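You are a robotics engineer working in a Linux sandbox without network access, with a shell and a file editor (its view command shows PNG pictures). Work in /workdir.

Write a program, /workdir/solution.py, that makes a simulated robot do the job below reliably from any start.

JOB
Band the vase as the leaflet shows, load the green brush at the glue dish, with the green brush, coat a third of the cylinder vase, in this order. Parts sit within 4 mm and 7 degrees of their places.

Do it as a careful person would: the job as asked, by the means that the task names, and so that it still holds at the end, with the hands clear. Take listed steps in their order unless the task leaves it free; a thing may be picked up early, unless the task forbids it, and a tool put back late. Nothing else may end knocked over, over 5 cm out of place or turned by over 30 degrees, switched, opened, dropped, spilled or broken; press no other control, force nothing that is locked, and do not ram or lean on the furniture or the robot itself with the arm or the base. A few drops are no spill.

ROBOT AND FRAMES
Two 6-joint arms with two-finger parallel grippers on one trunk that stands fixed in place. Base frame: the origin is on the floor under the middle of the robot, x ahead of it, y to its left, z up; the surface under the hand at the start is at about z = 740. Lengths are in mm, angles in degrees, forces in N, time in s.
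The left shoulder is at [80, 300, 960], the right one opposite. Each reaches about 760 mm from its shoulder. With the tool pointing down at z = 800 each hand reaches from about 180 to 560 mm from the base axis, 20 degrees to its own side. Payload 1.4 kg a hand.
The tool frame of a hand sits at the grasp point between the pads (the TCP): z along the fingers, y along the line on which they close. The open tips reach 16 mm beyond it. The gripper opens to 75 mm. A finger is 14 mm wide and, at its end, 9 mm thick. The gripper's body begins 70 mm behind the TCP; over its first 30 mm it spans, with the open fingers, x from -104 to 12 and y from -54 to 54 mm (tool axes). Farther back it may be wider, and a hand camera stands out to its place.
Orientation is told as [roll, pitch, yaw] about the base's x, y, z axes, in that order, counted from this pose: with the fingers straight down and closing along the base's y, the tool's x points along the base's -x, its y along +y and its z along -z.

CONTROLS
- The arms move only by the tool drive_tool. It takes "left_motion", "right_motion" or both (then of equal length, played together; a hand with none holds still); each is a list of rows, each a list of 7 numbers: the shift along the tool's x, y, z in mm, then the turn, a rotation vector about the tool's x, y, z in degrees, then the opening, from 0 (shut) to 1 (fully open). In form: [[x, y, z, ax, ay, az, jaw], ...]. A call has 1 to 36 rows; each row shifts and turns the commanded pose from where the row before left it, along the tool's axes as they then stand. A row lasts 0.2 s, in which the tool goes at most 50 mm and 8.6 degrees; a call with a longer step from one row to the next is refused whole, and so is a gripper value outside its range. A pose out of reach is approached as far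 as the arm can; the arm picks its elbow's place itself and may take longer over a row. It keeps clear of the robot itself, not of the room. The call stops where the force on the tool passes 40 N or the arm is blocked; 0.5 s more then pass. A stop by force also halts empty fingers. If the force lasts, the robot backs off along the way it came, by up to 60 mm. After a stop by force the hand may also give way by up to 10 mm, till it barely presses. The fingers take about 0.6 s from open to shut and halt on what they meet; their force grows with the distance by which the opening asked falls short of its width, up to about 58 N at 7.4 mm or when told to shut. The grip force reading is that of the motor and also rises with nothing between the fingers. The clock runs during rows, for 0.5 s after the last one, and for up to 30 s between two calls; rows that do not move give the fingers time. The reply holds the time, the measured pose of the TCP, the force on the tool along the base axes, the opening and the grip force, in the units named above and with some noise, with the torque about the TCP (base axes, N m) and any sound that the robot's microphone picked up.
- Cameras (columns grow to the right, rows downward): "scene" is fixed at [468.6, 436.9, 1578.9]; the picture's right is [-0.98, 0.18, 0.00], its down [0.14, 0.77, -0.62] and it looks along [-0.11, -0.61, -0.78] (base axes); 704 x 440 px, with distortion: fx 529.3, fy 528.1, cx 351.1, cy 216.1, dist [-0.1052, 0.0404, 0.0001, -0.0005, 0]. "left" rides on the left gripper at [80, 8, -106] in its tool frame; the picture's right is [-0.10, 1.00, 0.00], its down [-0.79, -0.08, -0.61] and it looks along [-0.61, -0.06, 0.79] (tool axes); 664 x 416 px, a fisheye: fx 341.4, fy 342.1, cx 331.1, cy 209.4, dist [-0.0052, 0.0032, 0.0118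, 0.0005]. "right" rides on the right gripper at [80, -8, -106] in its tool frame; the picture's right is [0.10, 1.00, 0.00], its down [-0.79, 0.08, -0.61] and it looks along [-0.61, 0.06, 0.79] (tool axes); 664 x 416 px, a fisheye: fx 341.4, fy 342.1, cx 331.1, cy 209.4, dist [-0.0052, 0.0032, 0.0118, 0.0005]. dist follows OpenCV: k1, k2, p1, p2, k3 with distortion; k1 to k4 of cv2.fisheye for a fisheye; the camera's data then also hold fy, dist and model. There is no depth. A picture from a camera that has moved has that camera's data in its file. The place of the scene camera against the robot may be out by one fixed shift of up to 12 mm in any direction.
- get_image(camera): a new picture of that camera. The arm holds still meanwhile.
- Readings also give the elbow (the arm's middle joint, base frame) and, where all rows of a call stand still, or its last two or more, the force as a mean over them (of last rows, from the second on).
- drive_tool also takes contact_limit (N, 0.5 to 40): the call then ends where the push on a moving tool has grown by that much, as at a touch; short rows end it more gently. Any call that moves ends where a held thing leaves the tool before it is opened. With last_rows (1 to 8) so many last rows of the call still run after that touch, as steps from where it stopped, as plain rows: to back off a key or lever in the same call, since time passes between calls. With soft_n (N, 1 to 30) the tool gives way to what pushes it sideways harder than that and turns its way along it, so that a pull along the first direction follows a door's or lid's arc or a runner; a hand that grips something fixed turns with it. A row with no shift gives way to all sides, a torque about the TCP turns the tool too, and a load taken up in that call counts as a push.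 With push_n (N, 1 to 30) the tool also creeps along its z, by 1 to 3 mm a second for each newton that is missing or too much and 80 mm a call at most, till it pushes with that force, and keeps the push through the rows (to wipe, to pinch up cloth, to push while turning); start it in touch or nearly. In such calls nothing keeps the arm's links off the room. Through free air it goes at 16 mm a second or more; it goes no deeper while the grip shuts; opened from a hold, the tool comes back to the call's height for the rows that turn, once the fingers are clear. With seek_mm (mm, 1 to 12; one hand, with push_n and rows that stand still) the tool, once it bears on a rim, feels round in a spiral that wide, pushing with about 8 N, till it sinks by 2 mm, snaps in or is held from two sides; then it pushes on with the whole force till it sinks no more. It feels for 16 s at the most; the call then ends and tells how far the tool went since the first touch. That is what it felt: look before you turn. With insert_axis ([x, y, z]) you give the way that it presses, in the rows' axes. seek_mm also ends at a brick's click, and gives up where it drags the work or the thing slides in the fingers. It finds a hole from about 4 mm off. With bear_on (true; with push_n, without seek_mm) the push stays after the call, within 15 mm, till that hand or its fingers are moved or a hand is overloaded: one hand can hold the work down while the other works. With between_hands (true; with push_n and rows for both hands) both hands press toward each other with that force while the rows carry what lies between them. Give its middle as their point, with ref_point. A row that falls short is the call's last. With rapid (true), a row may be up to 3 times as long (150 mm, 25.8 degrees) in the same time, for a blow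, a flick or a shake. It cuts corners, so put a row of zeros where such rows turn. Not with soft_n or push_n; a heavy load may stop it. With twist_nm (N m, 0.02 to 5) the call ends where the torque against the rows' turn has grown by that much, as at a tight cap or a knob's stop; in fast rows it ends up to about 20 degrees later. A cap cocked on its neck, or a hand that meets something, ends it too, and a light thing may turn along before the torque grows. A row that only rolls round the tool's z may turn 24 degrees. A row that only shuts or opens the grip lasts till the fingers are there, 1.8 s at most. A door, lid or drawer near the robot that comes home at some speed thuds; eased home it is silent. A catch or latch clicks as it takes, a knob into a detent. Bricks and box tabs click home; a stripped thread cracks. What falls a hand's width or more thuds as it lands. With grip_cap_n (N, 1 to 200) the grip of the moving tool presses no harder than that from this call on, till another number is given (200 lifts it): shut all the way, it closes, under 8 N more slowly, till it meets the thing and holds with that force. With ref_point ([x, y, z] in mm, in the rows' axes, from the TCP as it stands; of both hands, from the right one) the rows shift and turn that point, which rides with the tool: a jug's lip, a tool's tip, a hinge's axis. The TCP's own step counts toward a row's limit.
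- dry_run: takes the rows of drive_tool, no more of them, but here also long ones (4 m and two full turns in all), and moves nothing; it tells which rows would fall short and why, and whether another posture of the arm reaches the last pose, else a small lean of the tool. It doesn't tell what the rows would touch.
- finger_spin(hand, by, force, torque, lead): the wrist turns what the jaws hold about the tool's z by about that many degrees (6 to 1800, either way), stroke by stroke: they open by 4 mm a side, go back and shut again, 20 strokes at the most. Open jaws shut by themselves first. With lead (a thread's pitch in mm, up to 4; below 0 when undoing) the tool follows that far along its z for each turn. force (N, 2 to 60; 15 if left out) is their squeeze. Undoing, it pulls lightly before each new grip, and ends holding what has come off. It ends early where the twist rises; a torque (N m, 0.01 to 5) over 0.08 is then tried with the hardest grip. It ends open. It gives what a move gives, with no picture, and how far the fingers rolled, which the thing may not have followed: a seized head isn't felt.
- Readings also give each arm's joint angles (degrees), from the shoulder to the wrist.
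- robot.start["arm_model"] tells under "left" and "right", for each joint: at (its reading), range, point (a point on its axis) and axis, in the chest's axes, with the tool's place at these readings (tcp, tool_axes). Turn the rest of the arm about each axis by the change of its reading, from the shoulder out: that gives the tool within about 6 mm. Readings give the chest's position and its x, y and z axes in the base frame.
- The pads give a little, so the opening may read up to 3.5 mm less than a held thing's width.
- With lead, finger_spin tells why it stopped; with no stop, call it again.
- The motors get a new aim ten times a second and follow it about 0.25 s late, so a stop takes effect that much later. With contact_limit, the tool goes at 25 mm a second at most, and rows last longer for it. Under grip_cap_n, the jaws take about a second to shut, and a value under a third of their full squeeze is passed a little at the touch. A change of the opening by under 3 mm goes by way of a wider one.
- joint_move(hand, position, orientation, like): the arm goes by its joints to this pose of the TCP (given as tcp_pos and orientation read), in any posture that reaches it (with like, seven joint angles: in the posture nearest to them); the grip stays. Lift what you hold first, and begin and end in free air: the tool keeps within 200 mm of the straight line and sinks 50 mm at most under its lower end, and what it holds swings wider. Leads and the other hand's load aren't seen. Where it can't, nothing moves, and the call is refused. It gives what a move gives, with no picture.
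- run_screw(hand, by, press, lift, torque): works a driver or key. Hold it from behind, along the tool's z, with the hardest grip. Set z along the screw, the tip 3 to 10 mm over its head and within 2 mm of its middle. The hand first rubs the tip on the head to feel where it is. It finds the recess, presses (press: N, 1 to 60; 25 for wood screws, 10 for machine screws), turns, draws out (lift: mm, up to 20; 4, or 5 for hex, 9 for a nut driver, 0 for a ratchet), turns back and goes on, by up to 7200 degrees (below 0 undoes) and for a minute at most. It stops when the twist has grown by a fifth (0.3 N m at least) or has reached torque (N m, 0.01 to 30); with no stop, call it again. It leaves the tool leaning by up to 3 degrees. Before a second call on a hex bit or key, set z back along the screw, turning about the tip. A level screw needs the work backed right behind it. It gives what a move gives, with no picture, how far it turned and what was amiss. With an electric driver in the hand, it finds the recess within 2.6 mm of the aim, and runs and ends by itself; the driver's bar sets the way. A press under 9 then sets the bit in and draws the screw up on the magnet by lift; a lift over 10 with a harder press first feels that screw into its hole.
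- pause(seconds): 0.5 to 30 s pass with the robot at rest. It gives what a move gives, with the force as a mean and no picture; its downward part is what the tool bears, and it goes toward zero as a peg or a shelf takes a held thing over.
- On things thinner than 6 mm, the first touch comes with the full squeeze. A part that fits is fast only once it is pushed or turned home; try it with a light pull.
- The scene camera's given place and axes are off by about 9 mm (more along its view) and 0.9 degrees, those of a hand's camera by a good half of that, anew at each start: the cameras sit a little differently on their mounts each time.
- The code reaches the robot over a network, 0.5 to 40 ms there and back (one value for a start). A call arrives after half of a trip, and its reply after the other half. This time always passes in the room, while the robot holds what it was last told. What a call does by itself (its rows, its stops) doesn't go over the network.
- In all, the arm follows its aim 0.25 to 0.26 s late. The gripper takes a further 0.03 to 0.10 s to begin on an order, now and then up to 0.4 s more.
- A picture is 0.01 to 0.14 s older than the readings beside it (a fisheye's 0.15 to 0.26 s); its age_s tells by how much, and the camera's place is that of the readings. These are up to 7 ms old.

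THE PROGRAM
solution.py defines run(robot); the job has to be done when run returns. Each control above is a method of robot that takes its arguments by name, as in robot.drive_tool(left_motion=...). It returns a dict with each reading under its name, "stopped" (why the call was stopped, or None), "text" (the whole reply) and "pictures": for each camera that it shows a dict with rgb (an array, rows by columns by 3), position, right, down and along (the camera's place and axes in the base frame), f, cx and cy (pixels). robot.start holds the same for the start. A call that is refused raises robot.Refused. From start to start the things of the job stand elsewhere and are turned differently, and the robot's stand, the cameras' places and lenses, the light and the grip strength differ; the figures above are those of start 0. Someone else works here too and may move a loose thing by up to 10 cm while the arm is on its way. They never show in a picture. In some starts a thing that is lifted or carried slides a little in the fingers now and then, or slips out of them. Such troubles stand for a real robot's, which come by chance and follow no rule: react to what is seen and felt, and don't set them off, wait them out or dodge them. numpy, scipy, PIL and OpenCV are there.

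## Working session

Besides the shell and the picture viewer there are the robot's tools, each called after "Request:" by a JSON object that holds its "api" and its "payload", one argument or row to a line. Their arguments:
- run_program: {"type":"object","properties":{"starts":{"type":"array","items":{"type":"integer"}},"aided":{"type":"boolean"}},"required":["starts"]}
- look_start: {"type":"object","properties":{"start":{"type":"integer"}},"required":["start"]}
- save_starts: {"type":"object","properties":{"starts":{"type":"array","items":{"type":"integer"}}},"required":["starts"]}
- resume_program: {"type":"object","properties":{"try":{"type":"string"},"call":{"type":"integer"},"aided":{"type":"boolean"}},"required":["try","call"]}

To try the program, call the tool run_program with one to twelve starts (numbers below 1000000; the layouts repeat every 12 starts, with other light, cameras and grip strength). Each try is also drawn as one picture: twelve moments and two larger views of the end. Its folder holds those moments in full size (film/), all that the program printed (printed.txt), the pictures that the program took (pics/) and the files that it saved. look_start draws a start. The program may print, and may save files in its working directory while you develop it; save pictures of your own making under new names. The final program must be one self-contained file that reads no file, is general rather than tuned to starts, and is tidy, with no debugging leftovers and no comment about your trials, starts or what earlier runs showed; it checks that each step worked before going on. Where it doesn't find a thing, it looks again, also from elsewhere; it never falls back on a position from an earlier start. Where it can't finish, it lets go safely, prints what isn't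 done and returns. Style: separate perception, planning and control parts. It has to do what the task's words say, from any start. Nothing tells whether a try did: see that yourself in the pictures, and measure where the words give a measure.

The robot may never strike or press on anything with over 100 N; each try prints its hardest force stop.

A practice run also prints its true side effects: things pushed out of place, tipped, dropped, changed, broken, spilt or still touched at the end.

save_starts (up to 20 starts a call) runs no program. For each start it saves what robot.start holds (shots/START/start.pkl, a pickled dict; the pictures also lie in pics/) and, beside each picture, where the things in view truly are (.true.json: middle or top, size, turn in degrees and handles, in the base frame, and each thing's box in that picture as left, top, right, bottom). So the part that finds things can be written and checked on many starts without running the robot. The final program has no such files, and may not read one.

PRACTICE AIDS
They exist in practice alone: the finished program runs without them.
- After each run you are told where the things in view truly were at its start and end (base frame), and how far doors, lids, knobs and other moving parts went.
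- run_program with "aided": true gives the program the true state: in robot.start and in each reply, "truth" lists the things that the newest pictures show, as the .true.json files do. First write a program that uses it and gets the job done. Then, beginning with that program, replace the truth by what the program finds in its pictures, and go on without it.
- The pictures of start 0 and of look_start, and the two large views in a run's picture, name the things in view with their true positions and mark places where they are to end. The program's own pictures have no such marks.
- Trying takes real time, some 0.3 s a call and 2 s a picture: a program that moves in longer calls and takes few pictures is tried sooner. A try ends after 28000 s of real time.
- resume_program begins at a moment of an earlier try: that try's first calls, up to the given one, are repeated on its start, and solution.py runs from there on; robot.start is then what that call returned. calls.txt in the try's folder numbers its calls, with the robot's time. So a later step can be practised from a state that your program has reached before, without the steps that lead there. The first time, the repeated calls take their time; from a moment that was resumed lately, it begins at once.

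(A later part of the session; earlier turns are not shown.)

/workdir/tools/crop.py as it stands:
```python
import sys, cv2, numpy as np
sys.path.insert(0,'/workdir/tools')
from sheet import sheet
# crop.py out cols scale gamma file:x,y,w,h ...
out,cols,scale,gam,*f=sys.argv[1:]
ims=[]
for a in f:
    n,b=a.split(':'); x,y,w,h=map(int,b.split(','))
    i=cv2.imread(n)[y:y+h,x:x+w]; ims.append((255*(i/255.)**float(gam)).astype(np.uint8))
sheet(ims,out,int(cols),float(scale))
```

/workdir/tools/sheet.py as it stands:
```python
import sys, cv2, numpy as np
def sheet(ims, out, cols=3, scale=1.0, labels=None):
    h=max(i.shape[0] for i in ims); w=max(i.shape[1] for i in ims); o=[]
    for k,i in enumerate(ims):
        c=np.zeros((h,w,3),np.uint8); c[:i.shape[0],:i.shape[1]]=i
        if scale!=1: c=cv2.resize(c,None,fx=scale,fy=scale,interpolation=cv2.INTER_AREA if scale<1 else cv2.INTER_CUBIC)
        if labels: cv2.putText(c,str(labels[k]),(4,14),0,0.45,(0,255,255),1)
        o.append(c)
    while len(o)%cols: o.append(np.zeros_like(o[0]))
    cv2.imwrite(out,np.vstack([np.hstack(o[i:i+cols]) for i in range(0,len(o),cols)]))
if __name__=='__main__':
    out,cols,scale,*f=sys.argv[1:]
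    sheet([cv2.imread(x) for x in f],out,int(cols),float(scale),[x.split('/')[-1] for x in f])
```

View /workdir/viz/a.png

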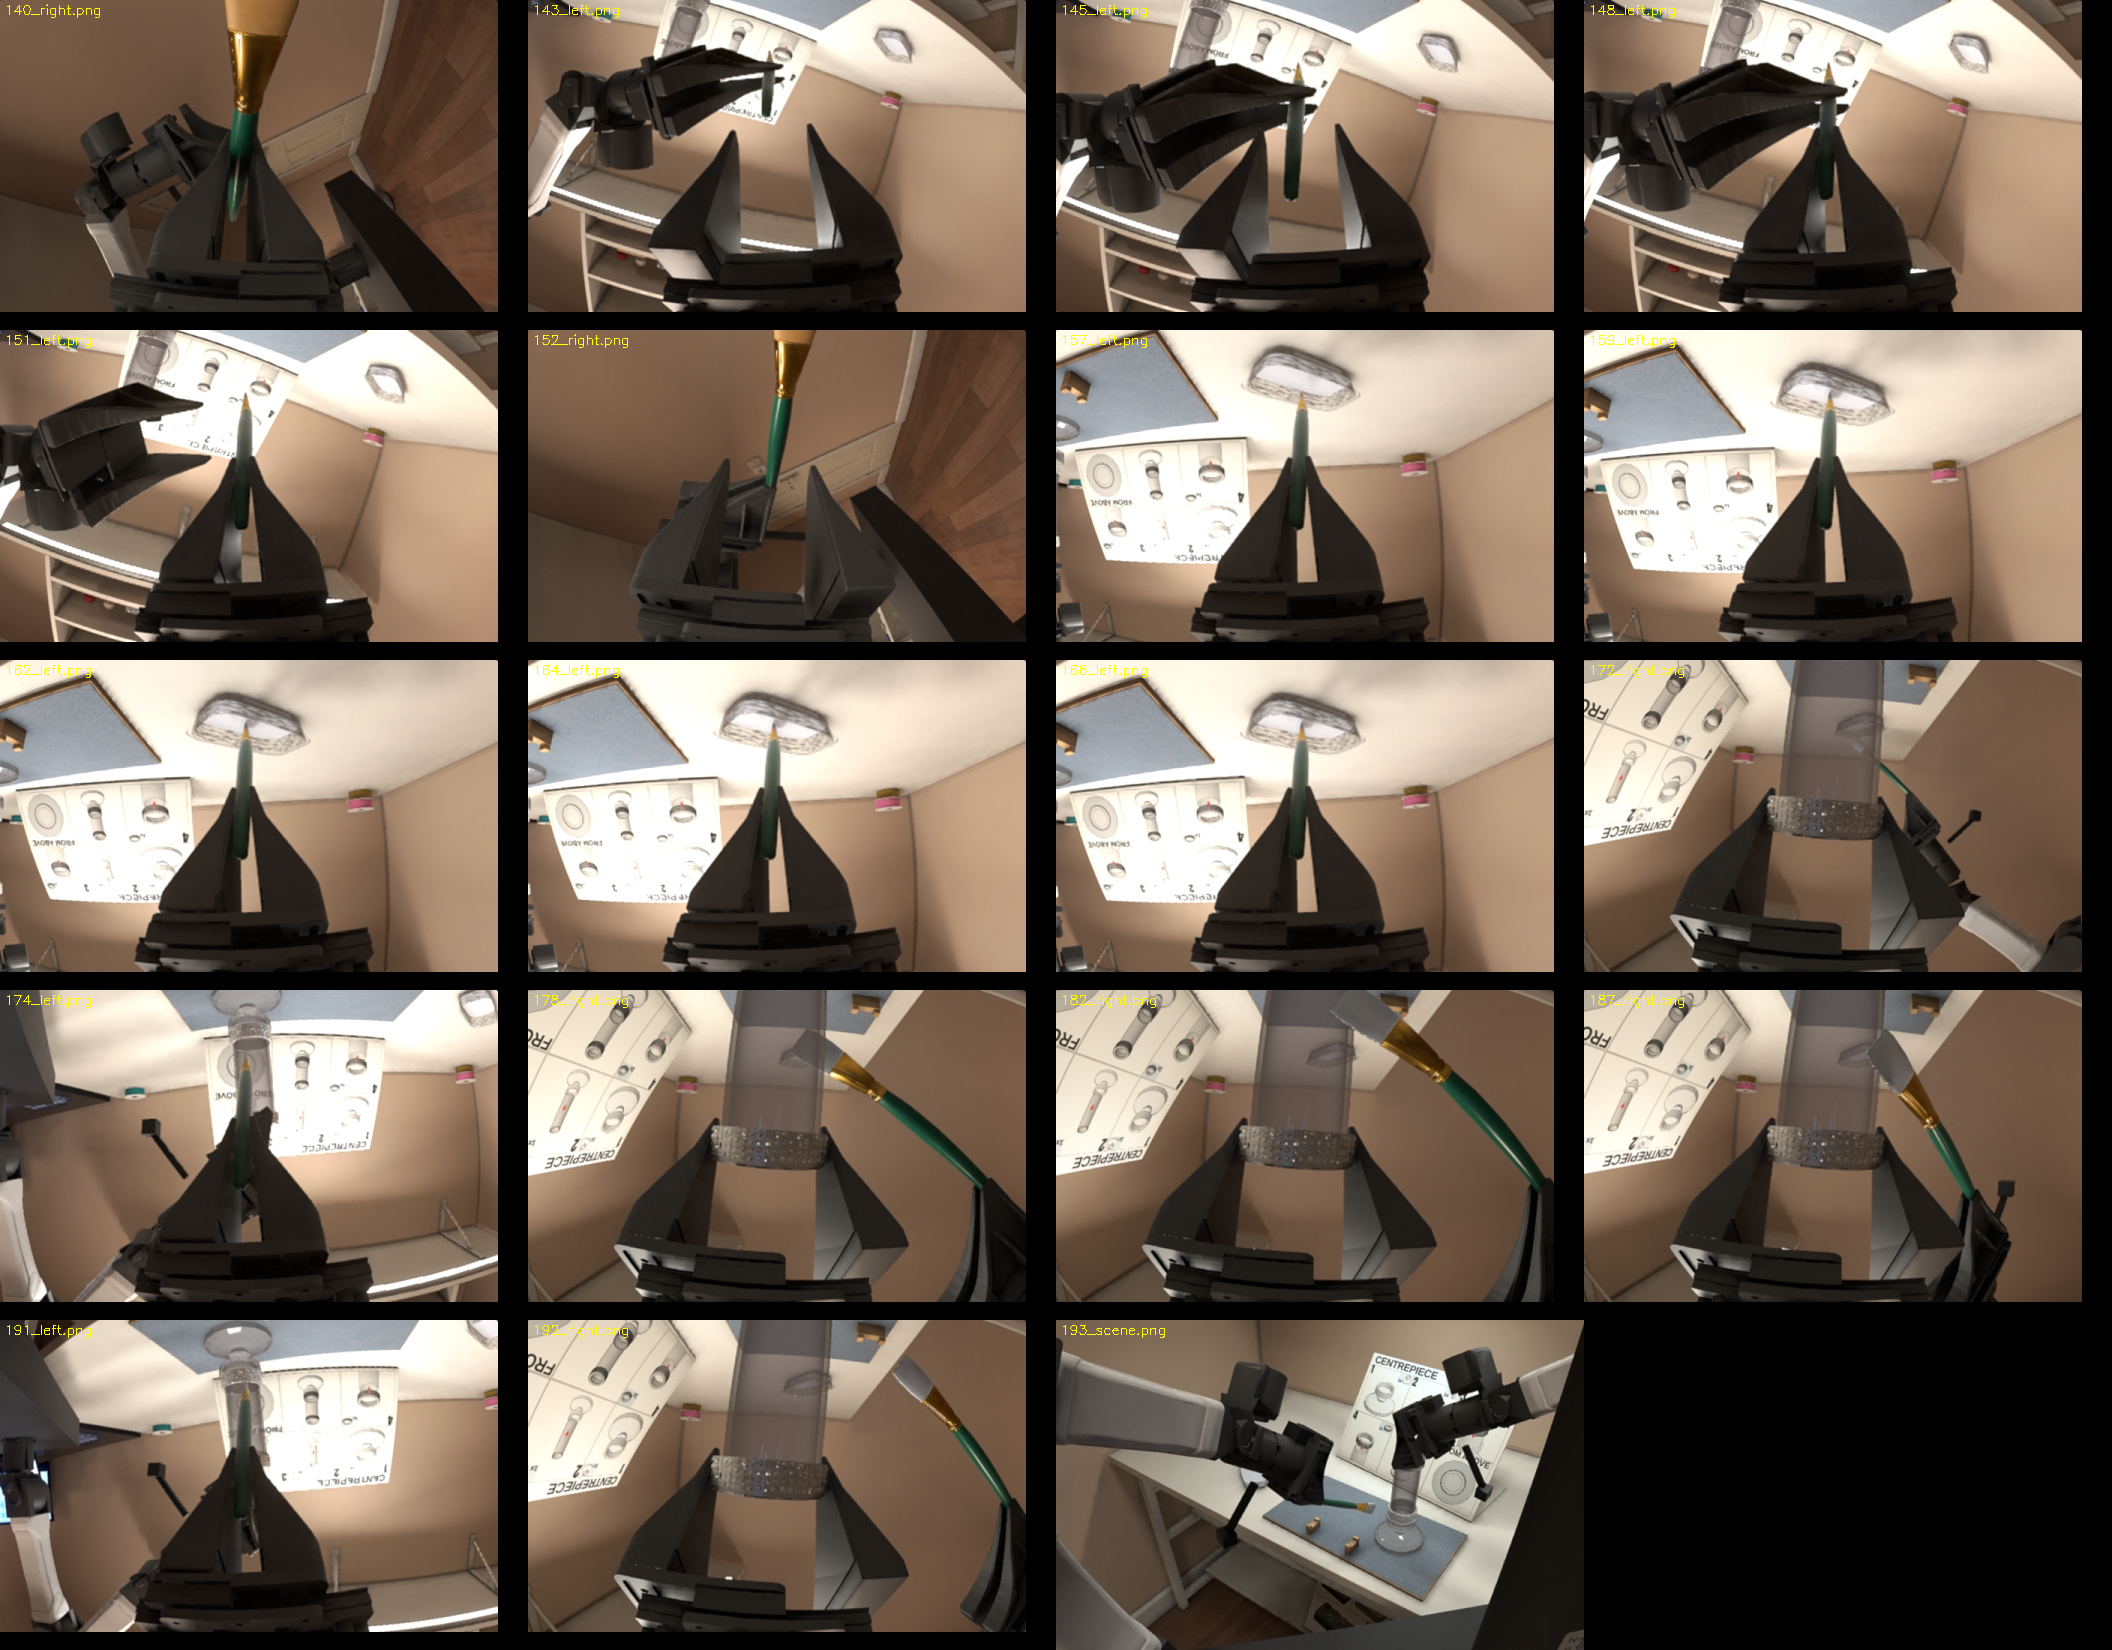

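```bash
cd /workdir && P=runs/017_start9/pics; python tools/crop.py viz/a.png 3 3.3 0.8 $P/174_left.png:230,0,200,200 $P/191_left.png:230,0,200,200 $P/193_scene.png:360,150,200,200 $P/182_right.png:250,0,200,200 $P/187_right.png:250,0,200,200 $P/192_right.png:250,0,200,200
```

```text
(no output)
```

View /workdir/viz/a.png

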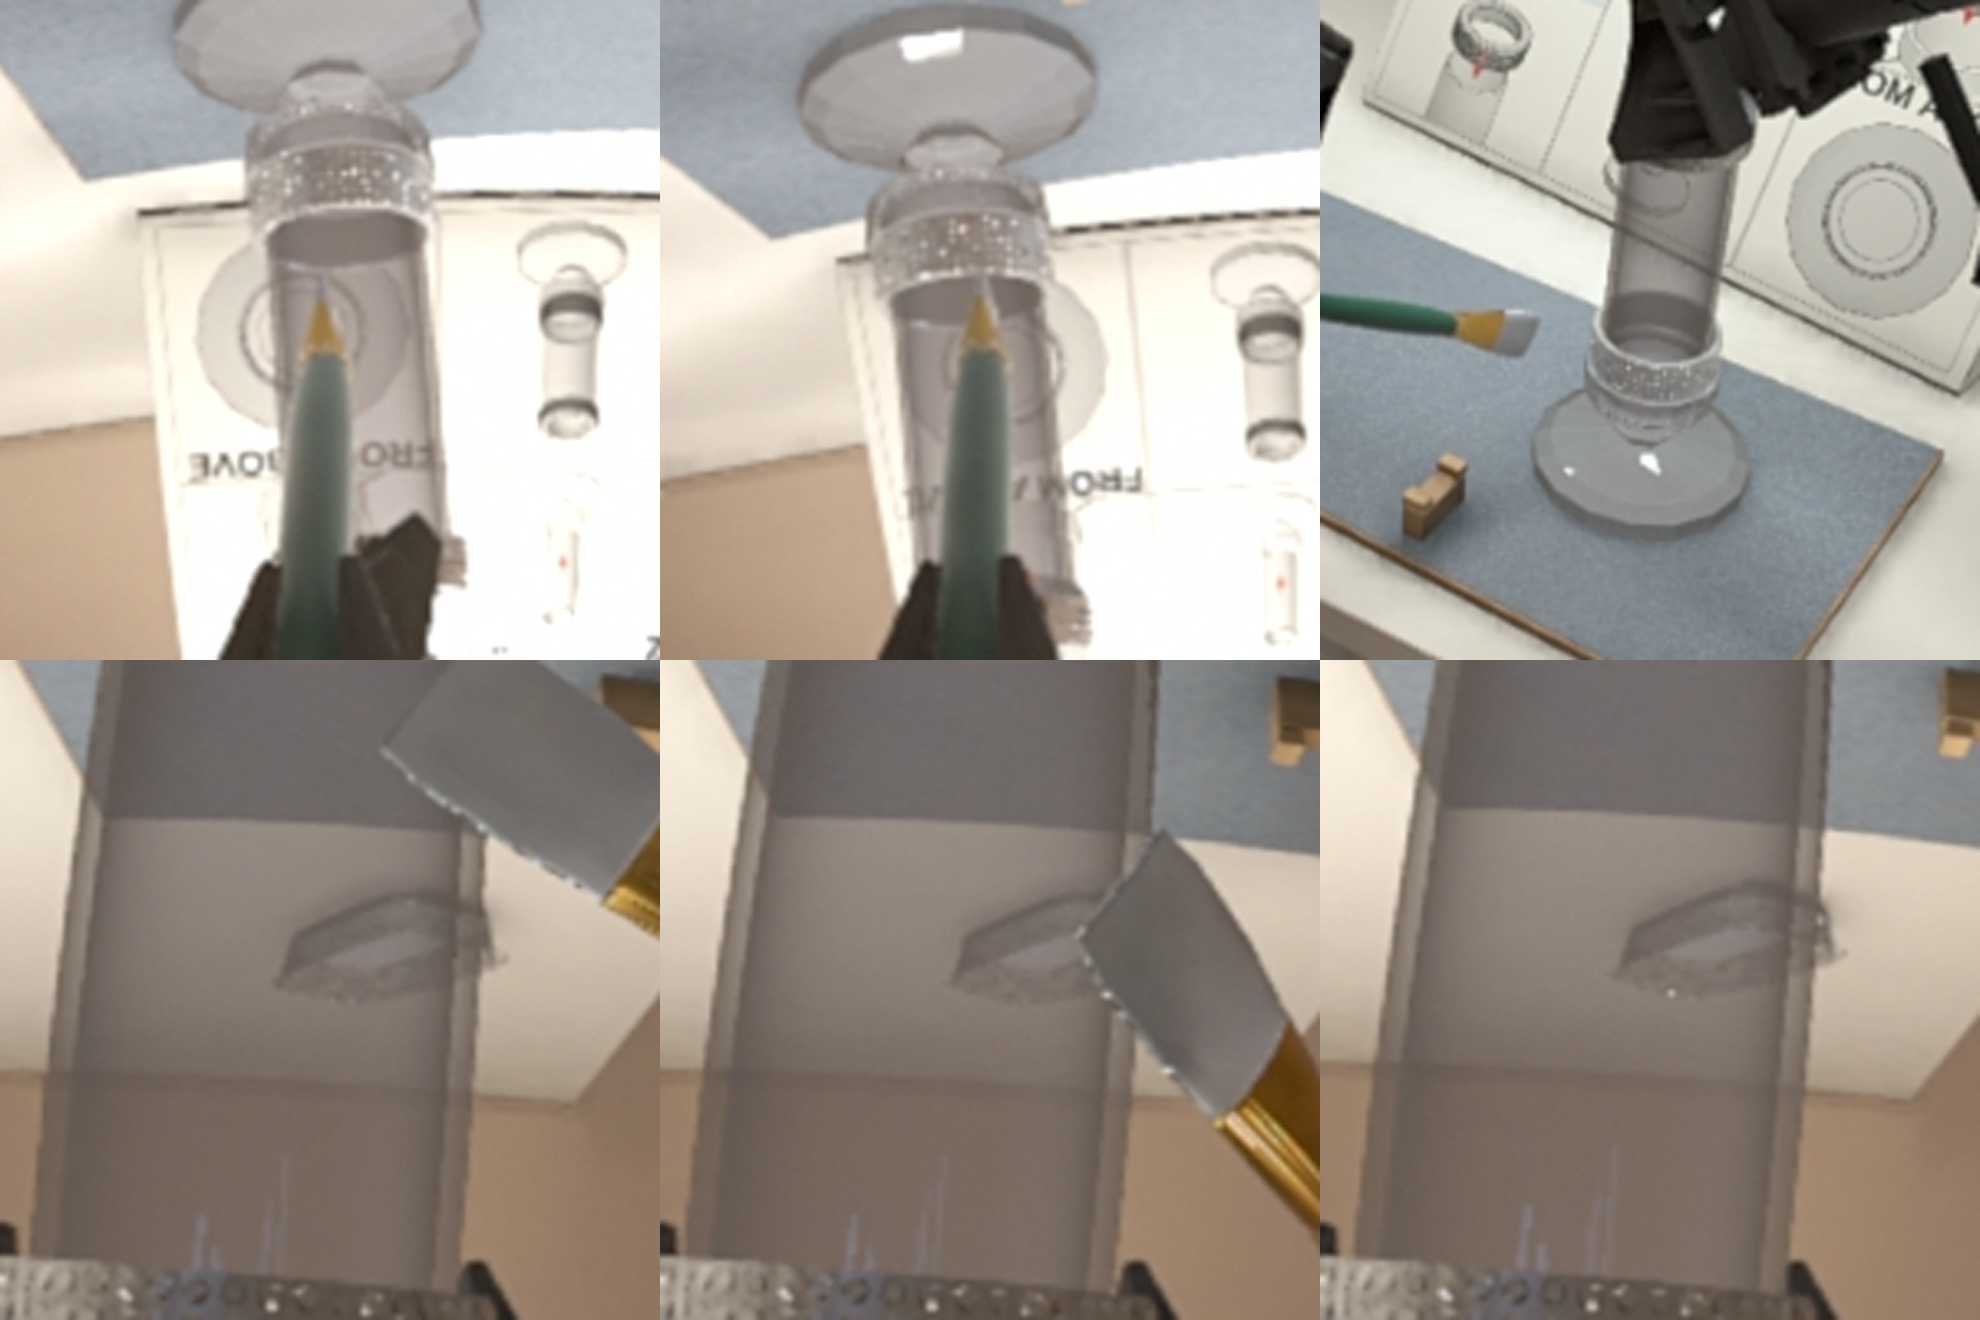

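```bash
cd /workdir && ls && wc -l src/* exp/* tools/*
```

```text
exp
pics
runs
shots
solution.py
src
start0
tools
viz
    14 src/00_head.py
   105 src/10_geometry.py
   138 src/20_body.py
   217 src/30_view.py
    44 src/35_shapes.py
   116 src/40_calibration.py
   106 src/50_room.py
   123 src/60_control.py
     9 exp/a1.py
    17 exp/a2.py
    28 exp/a3.py
    19 exp/a4.py
     6 exp/a5.py
     7 exp/a6.py
    18 exp/b1.py
    16 exp/b2.py
    91 exp/base.py
    30 exp/c1.py
    15 exp/d1.py
     7 exp/d2.py
    21 exp/d3.py
    12 exp/d4.py
    20 exp/e1.py
    72 exp/e10.py
    31 exp/e11.py
    36 exp/e2.py
    19 exp/e3.py
    24 exp/e4.py
    20 exp/e5.py
    23 exp/e6.py
    25 exp/e7.py
    26 exp/e8.py
    46 exp/e9.py
    52 exp/f1.py
    17 exp/f2.py
    43 exp/paint.py
    64 exp/poses.pkl
   346 exp/rec.pkl
    66 exp/rig.py
    21 exp/s1.py
    53 exp/vis.py
     4 tools/build.py
    10 tools/crop.py
    52 tools/dev.py
    28 tools/fake.py
    14 tools/grid.py
    11 tools/plot.py
    13 tools/sheet.py
  2295 total
```

```bash
cd /workdir && cat src/00_head.py src/10_geometry.py src/20_body.py
```

```text
"""Band the vase as the leaflet shows, load the green brush with glue and coat a third of the vase.

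Parts of this file: geometry, the robot's body, perception, planning, control, and the job.
Lengths are in mm and angles in degrees; a pose is a 4 x 4 matrix in the base frame.
"""
import itertools
import math
from dataclasses import dataclass, field

import cv2
import numpy as np
from scipy.ndimage import maximum_filter
from scipy.spatial.transform import Rotation


# ======================================================================================
# Geometry
# ======================================================================================

X, Y, Z = np.eye(3)
RAD = math.pi / 180


def unit(v):
    v = np.asarray(v, float)
    return v / np.maximum(np.linalg.norm(v, axis=-1, keepdims=True), 1e-9)


def dot(a, b):
    return np.einsum("...k,...k", a, b)


def length(v):
    return float(np.linalg.norm(v))


def turn(vector):
    """Rotation matrix of a rotation vector."""
    return cv2.Rodrigues(np.asarray(vector, float) * RAD)[0]


def turn_vector(rotation):
    return Rotation.from_matrix(rotation).as_rotvec(degrees=True)


def turn_between(a, b):
    """Rotation vector of the shortest turn that takes direction a to direction b."""
    return unit(np.cross(a, b)) * angle_between(a, b)


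def angle_between(a, b):
    return math.degrees(math.atan2(length(np.cross(a, b)), float(np.dot(a, b))))


def heading(v):
    return math.degrees(math.atan2(v[1], v[0]))


def direction(yaw):
    return np.array([math.cos(yaw * RAD), math.sin(yaw * RAD), 0.0])


def wrap(angle):
    return (angle + 180) % 360 - 180


def pose(rotation=np.eye(3), position=(0, 0, 0)):
    matrix = np.eye(4)
    matrix[:3, :3] = rotation
    matrix[:3, 3] = position
    return matrix


def flat_pose(x, y, z, yaw=0.0):
    return pose(turn(yaw * Z), (x, y, z))


def inverse(frame):
    return pose(frame[:3, :3].T, -frame[:3, :3].T @ frame[:3, 3])


def carry(frame, points):
    """Points given in a frame, in the frame's parent."""
    return np.asarray(points, float) @ frame[:3, :3].T + frame[:3, 3]


def local(frame, points):
    """Points given in a frame's parent, in the frame."""
    return (np.asarray(points, float) - frame[:3, 3]) @ frame[:3, :3]


def shifted(frame, shift):
    return pose(frame[:3, :3], frame[:3, 3] + shift)


def nudged(frame, step):
    """A frame shifted by step[:3] and turned about its own origin by step[3:], in parent axes."""
    return pose(turn(step[3:]) @ frame[:3, :3], frame[:3, 3] + step[:3])


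def difference(frame, origin):
    """The step that nudges origin to frame."""
    return np.r_[frame[:3, 3] - origin[:3, 3], turn_vector(frame[:3, :3] @ origin[:3, :3].T)]


def transport(source, target):
    """Matrix that restates a small rigid step about one point as a step about another."""
    matrix = np.eye(6)
    matrix[:3, 3:] = np.cross(np.eye(3), np.asarray(target) - source).T * RAD
    return matrix


def blend(a, b, share):
    return nudged(a, difference(b, a) * share)


def tilt_of(frame):
    return angle_between(frame[:3, 2], Z)


# ======================================================================================
# The robot's body
# ======================================================================================

HANDS = ("left", "right")
SIDE = {"left": 1, "right": -1}
OTHER = {"left": "right", "right": "left"}
FULL_OPENING = 75.0
FINGERS_DOWN = np.diag([-1.0, 1.0, -1.0])

UPPER_ARM, FOREARM, WRIST_LINK = 264.0, np.array([-60.0, 0.0, 245.0]), 73.8
WRIST_TO_TCP = np.array([44.2, 0.0, 166.5])
JOINT_AXES = np.array([Z, Y, Y, Y, X, Z])
JOINT_SKEWS = np.cross(np.eye(3), JOINT_AXES[:, None])
JOINT_ZERO = np.array([0, 0, 0, 0, 90.0, 0])
JOINT_LOW = np.array([-145.0, -85.0, 22.0, -85.0, 6.0, -115.0])
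JOINT_HIGH = np.array([145.0, 115.0, 170.0, 86.0, 174.0, 115.0])
LINK_MASSES = np.array([0.0, 1.0, 0.9, 0.45, 0.35, 0.55])
LINK_CENTRES = np.array([(0, 0, 0, 1), (0, 0, 132, 1), (-50, 0, 130, 1), (20, 0, 50, 1), (0, 0, 30, 1), (0, 0, 70, 1)], float)


def tool_rotation(yaw, tilt=0.0, lean=0.0):
    """Fingers down with the camera behind them as seen along `yaw`, then tilted that way and leant to its left."""
    return turn(yaw * Z) @ turn(-tilt * Y) @ turn(lean * X) @ FINGERS_DOWN


def read_pose(reply, hand):
    rotation = Rotation.from_euler("xyz", reply[hand + "_orientation"], degrees=True).as_matrix()
    return pose(rotation @ FINGERS_DOWN, reply[hand + "_tcp_pos"])


def link_frames(hand, joints):
    """Frames of the six joints and of the tool, for one posture or an array of them.

    Both arms count their angles as the right one does."""
    angles = (np.asarray(joints) - JOINT_ZERO)[..., None, None] * RAD
    frames = np.zeros(angles.shape[:-3] + (7, 4, 4)) + np.eye(4)
    frames[..., :6, :3, :3] += np.sin(angles) * JOINT_SKEWS + (1 - np.cos(angles)) * (JOINT_SKEWS @ JOINT_SKEWS)
    frames[..., :3, 3] = [(60, 300 * SIDE[hand], 960), 20 * X, UPPER_ARM * Z, FOREARM, WRIST_LINK * Z, 0 * Z, WRIST_TO_TCP]
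    for link in range(1, 7):
        frames[..., link, :, :] = frames[..., link - 1, :, :] @ frames[..., link, :, :]
    return frames


def tool_pose(hand, joints):
    return link_frames(hand, joints)[..., 6, :, :]


def solve_joints(hand, tool, slack=0.0):
    """Joint angles that give a tool pose, or None where it is out of reach."""
    wrist = carry(tool, -WRIST_TO_TCP) - (60, 300 * SIDE[hand], 960)
    swing = heading(wrist)
    rotation = turn(-swing * Z) @ tool[:3, :3]
    pitch = math.atan2(rotation[0, 2], rotation[2, 2]) % (2 * math.pi)
    out = math.hypot(wrist[0], wrist[1]) - 20 - WRIST_LINK * math.sin(pitch)
    up = wrist[2] - WRIST_LINK * math.cos(pitch)
    fore = math.hypot(FOREARM[0], FOREARM[2])
    cosine = (out ** 2 + up ** 2 - UPPER_ARM ** 2 - fore ** 2) / (2 * UPPER_ARM * fore)
    if abs(cosine) > 1:
        return None
    bend = math.acos(cosine)
    shoulder = math.atan2(out, up) - math.atan2(fore * math.sin(bend), UPPER_ARM + fore * cosine)
    elbow = bend + math.atan2(-FOREARM[0], FOREARM[2])
    sideways = math.asin(min(max(-rotation[1, 2], -1), 1))
    roll = math.atan2(rotation[1, 0], rotation[1, 1])
    joints = np.r_[swing, np.degrees([shoulder, elbow, pitch - shoulder - elbow, sideways, roll])] + JOINT_ZERO
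    return joints if np.all(joints >= JOINT_LOW - slack) and np.all(joints <= JOINT_HIGH + slack) else None


def joint_jacobian(frames, point):
    """Step of a frame at `point` on the tool per degree of each joint."""
    axes = np.einsum("jab,jb->ja", frames[:6, :3, :3], JOINT_AXES)
    return np.r_[np.cross(axes, point - frames[:6, :3, 3]).T * RAD, axes.T]


def gravity_torques(frames):
    """The arm's own weight on each joint, in N m."""
    axes = np.einsum("...jab,jb->...ja", frames[..., :6, :3, :3], JOINT_AXES)
    centres = np.einsum("...jab,jb->...ja", frames[..., :6, :3, :], LINK_CENTRES)
    moments = np.cumsum((centres * LINK_MASSES[:, None])[..., ::-1, :], axis=-2)[..., ::-1, :]
    levers = moments - frames[..., :6, :3, 3] * np.cumsum(LINK_MASSES[::-1])[::-1, None]
    return -9.81e-3 * (axes[..., 0] * levers[..., 1] - axes[..., 1] * levers[..., 0])


def nominal_mount(hand):
    """The hand camera's pose in the tool frame."""
    side = SIDE[hand]
    axes = [[-0.0974 * side, 0.9952, 0], [-0.7871, -0.0769 * side, -0.612], [-0.6091, -0.0597 * side, 0.7908]]
    left, _, right = np.linalg.svd(np.transpose(axes))
    return pose(left @ right, (79.5, 7.75 * side, -107.1))


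def box_points(xs, ys, zs):
    return np.array(list(itertools.product(xs, ys, zs)), float)


def gripper_hulls(hand, opening):
    """Convex pieces that cover the gripper as its own camera sees it, in the tool frame."""
    tip = [(7.5, 0, 15.5), (7.5, 2.2, 14.5), (-4, 0, 15.5), (-16.4, 0, 1.6)]
    waist = [(7.5, 0, -12.7), (7.5, 6.8, -12.7), (-25.5, 0, -12.7)]
    root = [(7.5, 22.5, -50.5), (7.5, 26, -68), (7.5, 0, -68), (-62, 0, -68), (-62, 26, -68)]
    hulls = [(np.array(piece) + opening / 2 * Y) * [1, side, 1] for piece in (tip + waist, waist + root) for side in (-1, 1)]
    bar = box_points((0, 7.5), SIDE[hand] * (opening / 2 + np.linspace(-36, 26, 6)), (-64, -76))
    return hulls + [bar, box_points((-100, 1), np.linspace(-50, 50, 7), (-70.5, -100))]



def ball_row(a, b, count):
    """Balls (x, y, z, radius) evenly from one to another."""
    return np.linspace(a, b, count)


FINGER_BALLS = np.vstack([ball_row((5, 1.5, 13, 2.5), (-2, 1.5, 13, 2.5), 2), ball_row((4, 2, 5, 3.5), (-10, 2, 5, 3), 3),
                          ball_row((3, 3, -4, 4), (-16, 2, -4, 4), 3), ball_row((3, 4, -14, 5), (-22, 4, -14, 5), 3),
                          ball_row((0, 7, -28, 8), (-28, 7, -28, 8), 3), ball_row((-4, 12, -46, 12), (-42, 12, -46, 12), 3),
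                          ball_row((-5, 14, -62, 13), (-70, 14, -62, 13), 4)])
PLATE_BALLS = np.c_[box_points((-90, -61, -32, -3), (-39, -13, 13, 39), [-82]), np.full(16, 16.0)]
HOUSING_BALLS = ball_row((-44, 0, -112, 34), (-44, 0, -166, 34), 3)
ARM_BALLS = {1: ball_row((0, 0, 0, 50), (0, 0, 264, 55), 6),
             2: ball_row((-55, 0, 30, 45), (-60, 0, 245, 40), 6),
             3: np.array([(-35, 0, 35, 36), (-58, 0, 74, 38)], float)}


def hand_balls(hand, opening):
    """Balls that fill the gripper and its camera, in the tool frame."""
    finger = FINGER_BALLS + [0, opening / 2, 0, 0]
    camera = np.vstack([ball_row((5, 0, -126, 10), (62, 6 * SIDE[hand], -114, 10), 4), (85, 8 * SIDE[hand], -112, 20)])
    return np.vstack([finger, finger * [1, -1, 1, 1], PLATE_BALLS, HOUSING_BALLS, camera])


def body_balls(frames, on_tool):
    """The arm's balls and those on the tool in the base frame, for one posture's frames or an array of them."""
    placed = []
    for link, balls in [*ARM_BALLS.items(), (6, on_tool)]:
        centres = balls[:, :3] @ np.swapaxes(frames[..., link, :3, :3], -1, -2) + frames[..., link, None, :3, 3]
        placed.append(np.concatenate([centres, np.broadcast_to(balls[:, 3:], centres.shape[:-1] + (1,))], axis=-1))
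    return np.concatenate(placed, axis=-2)
```

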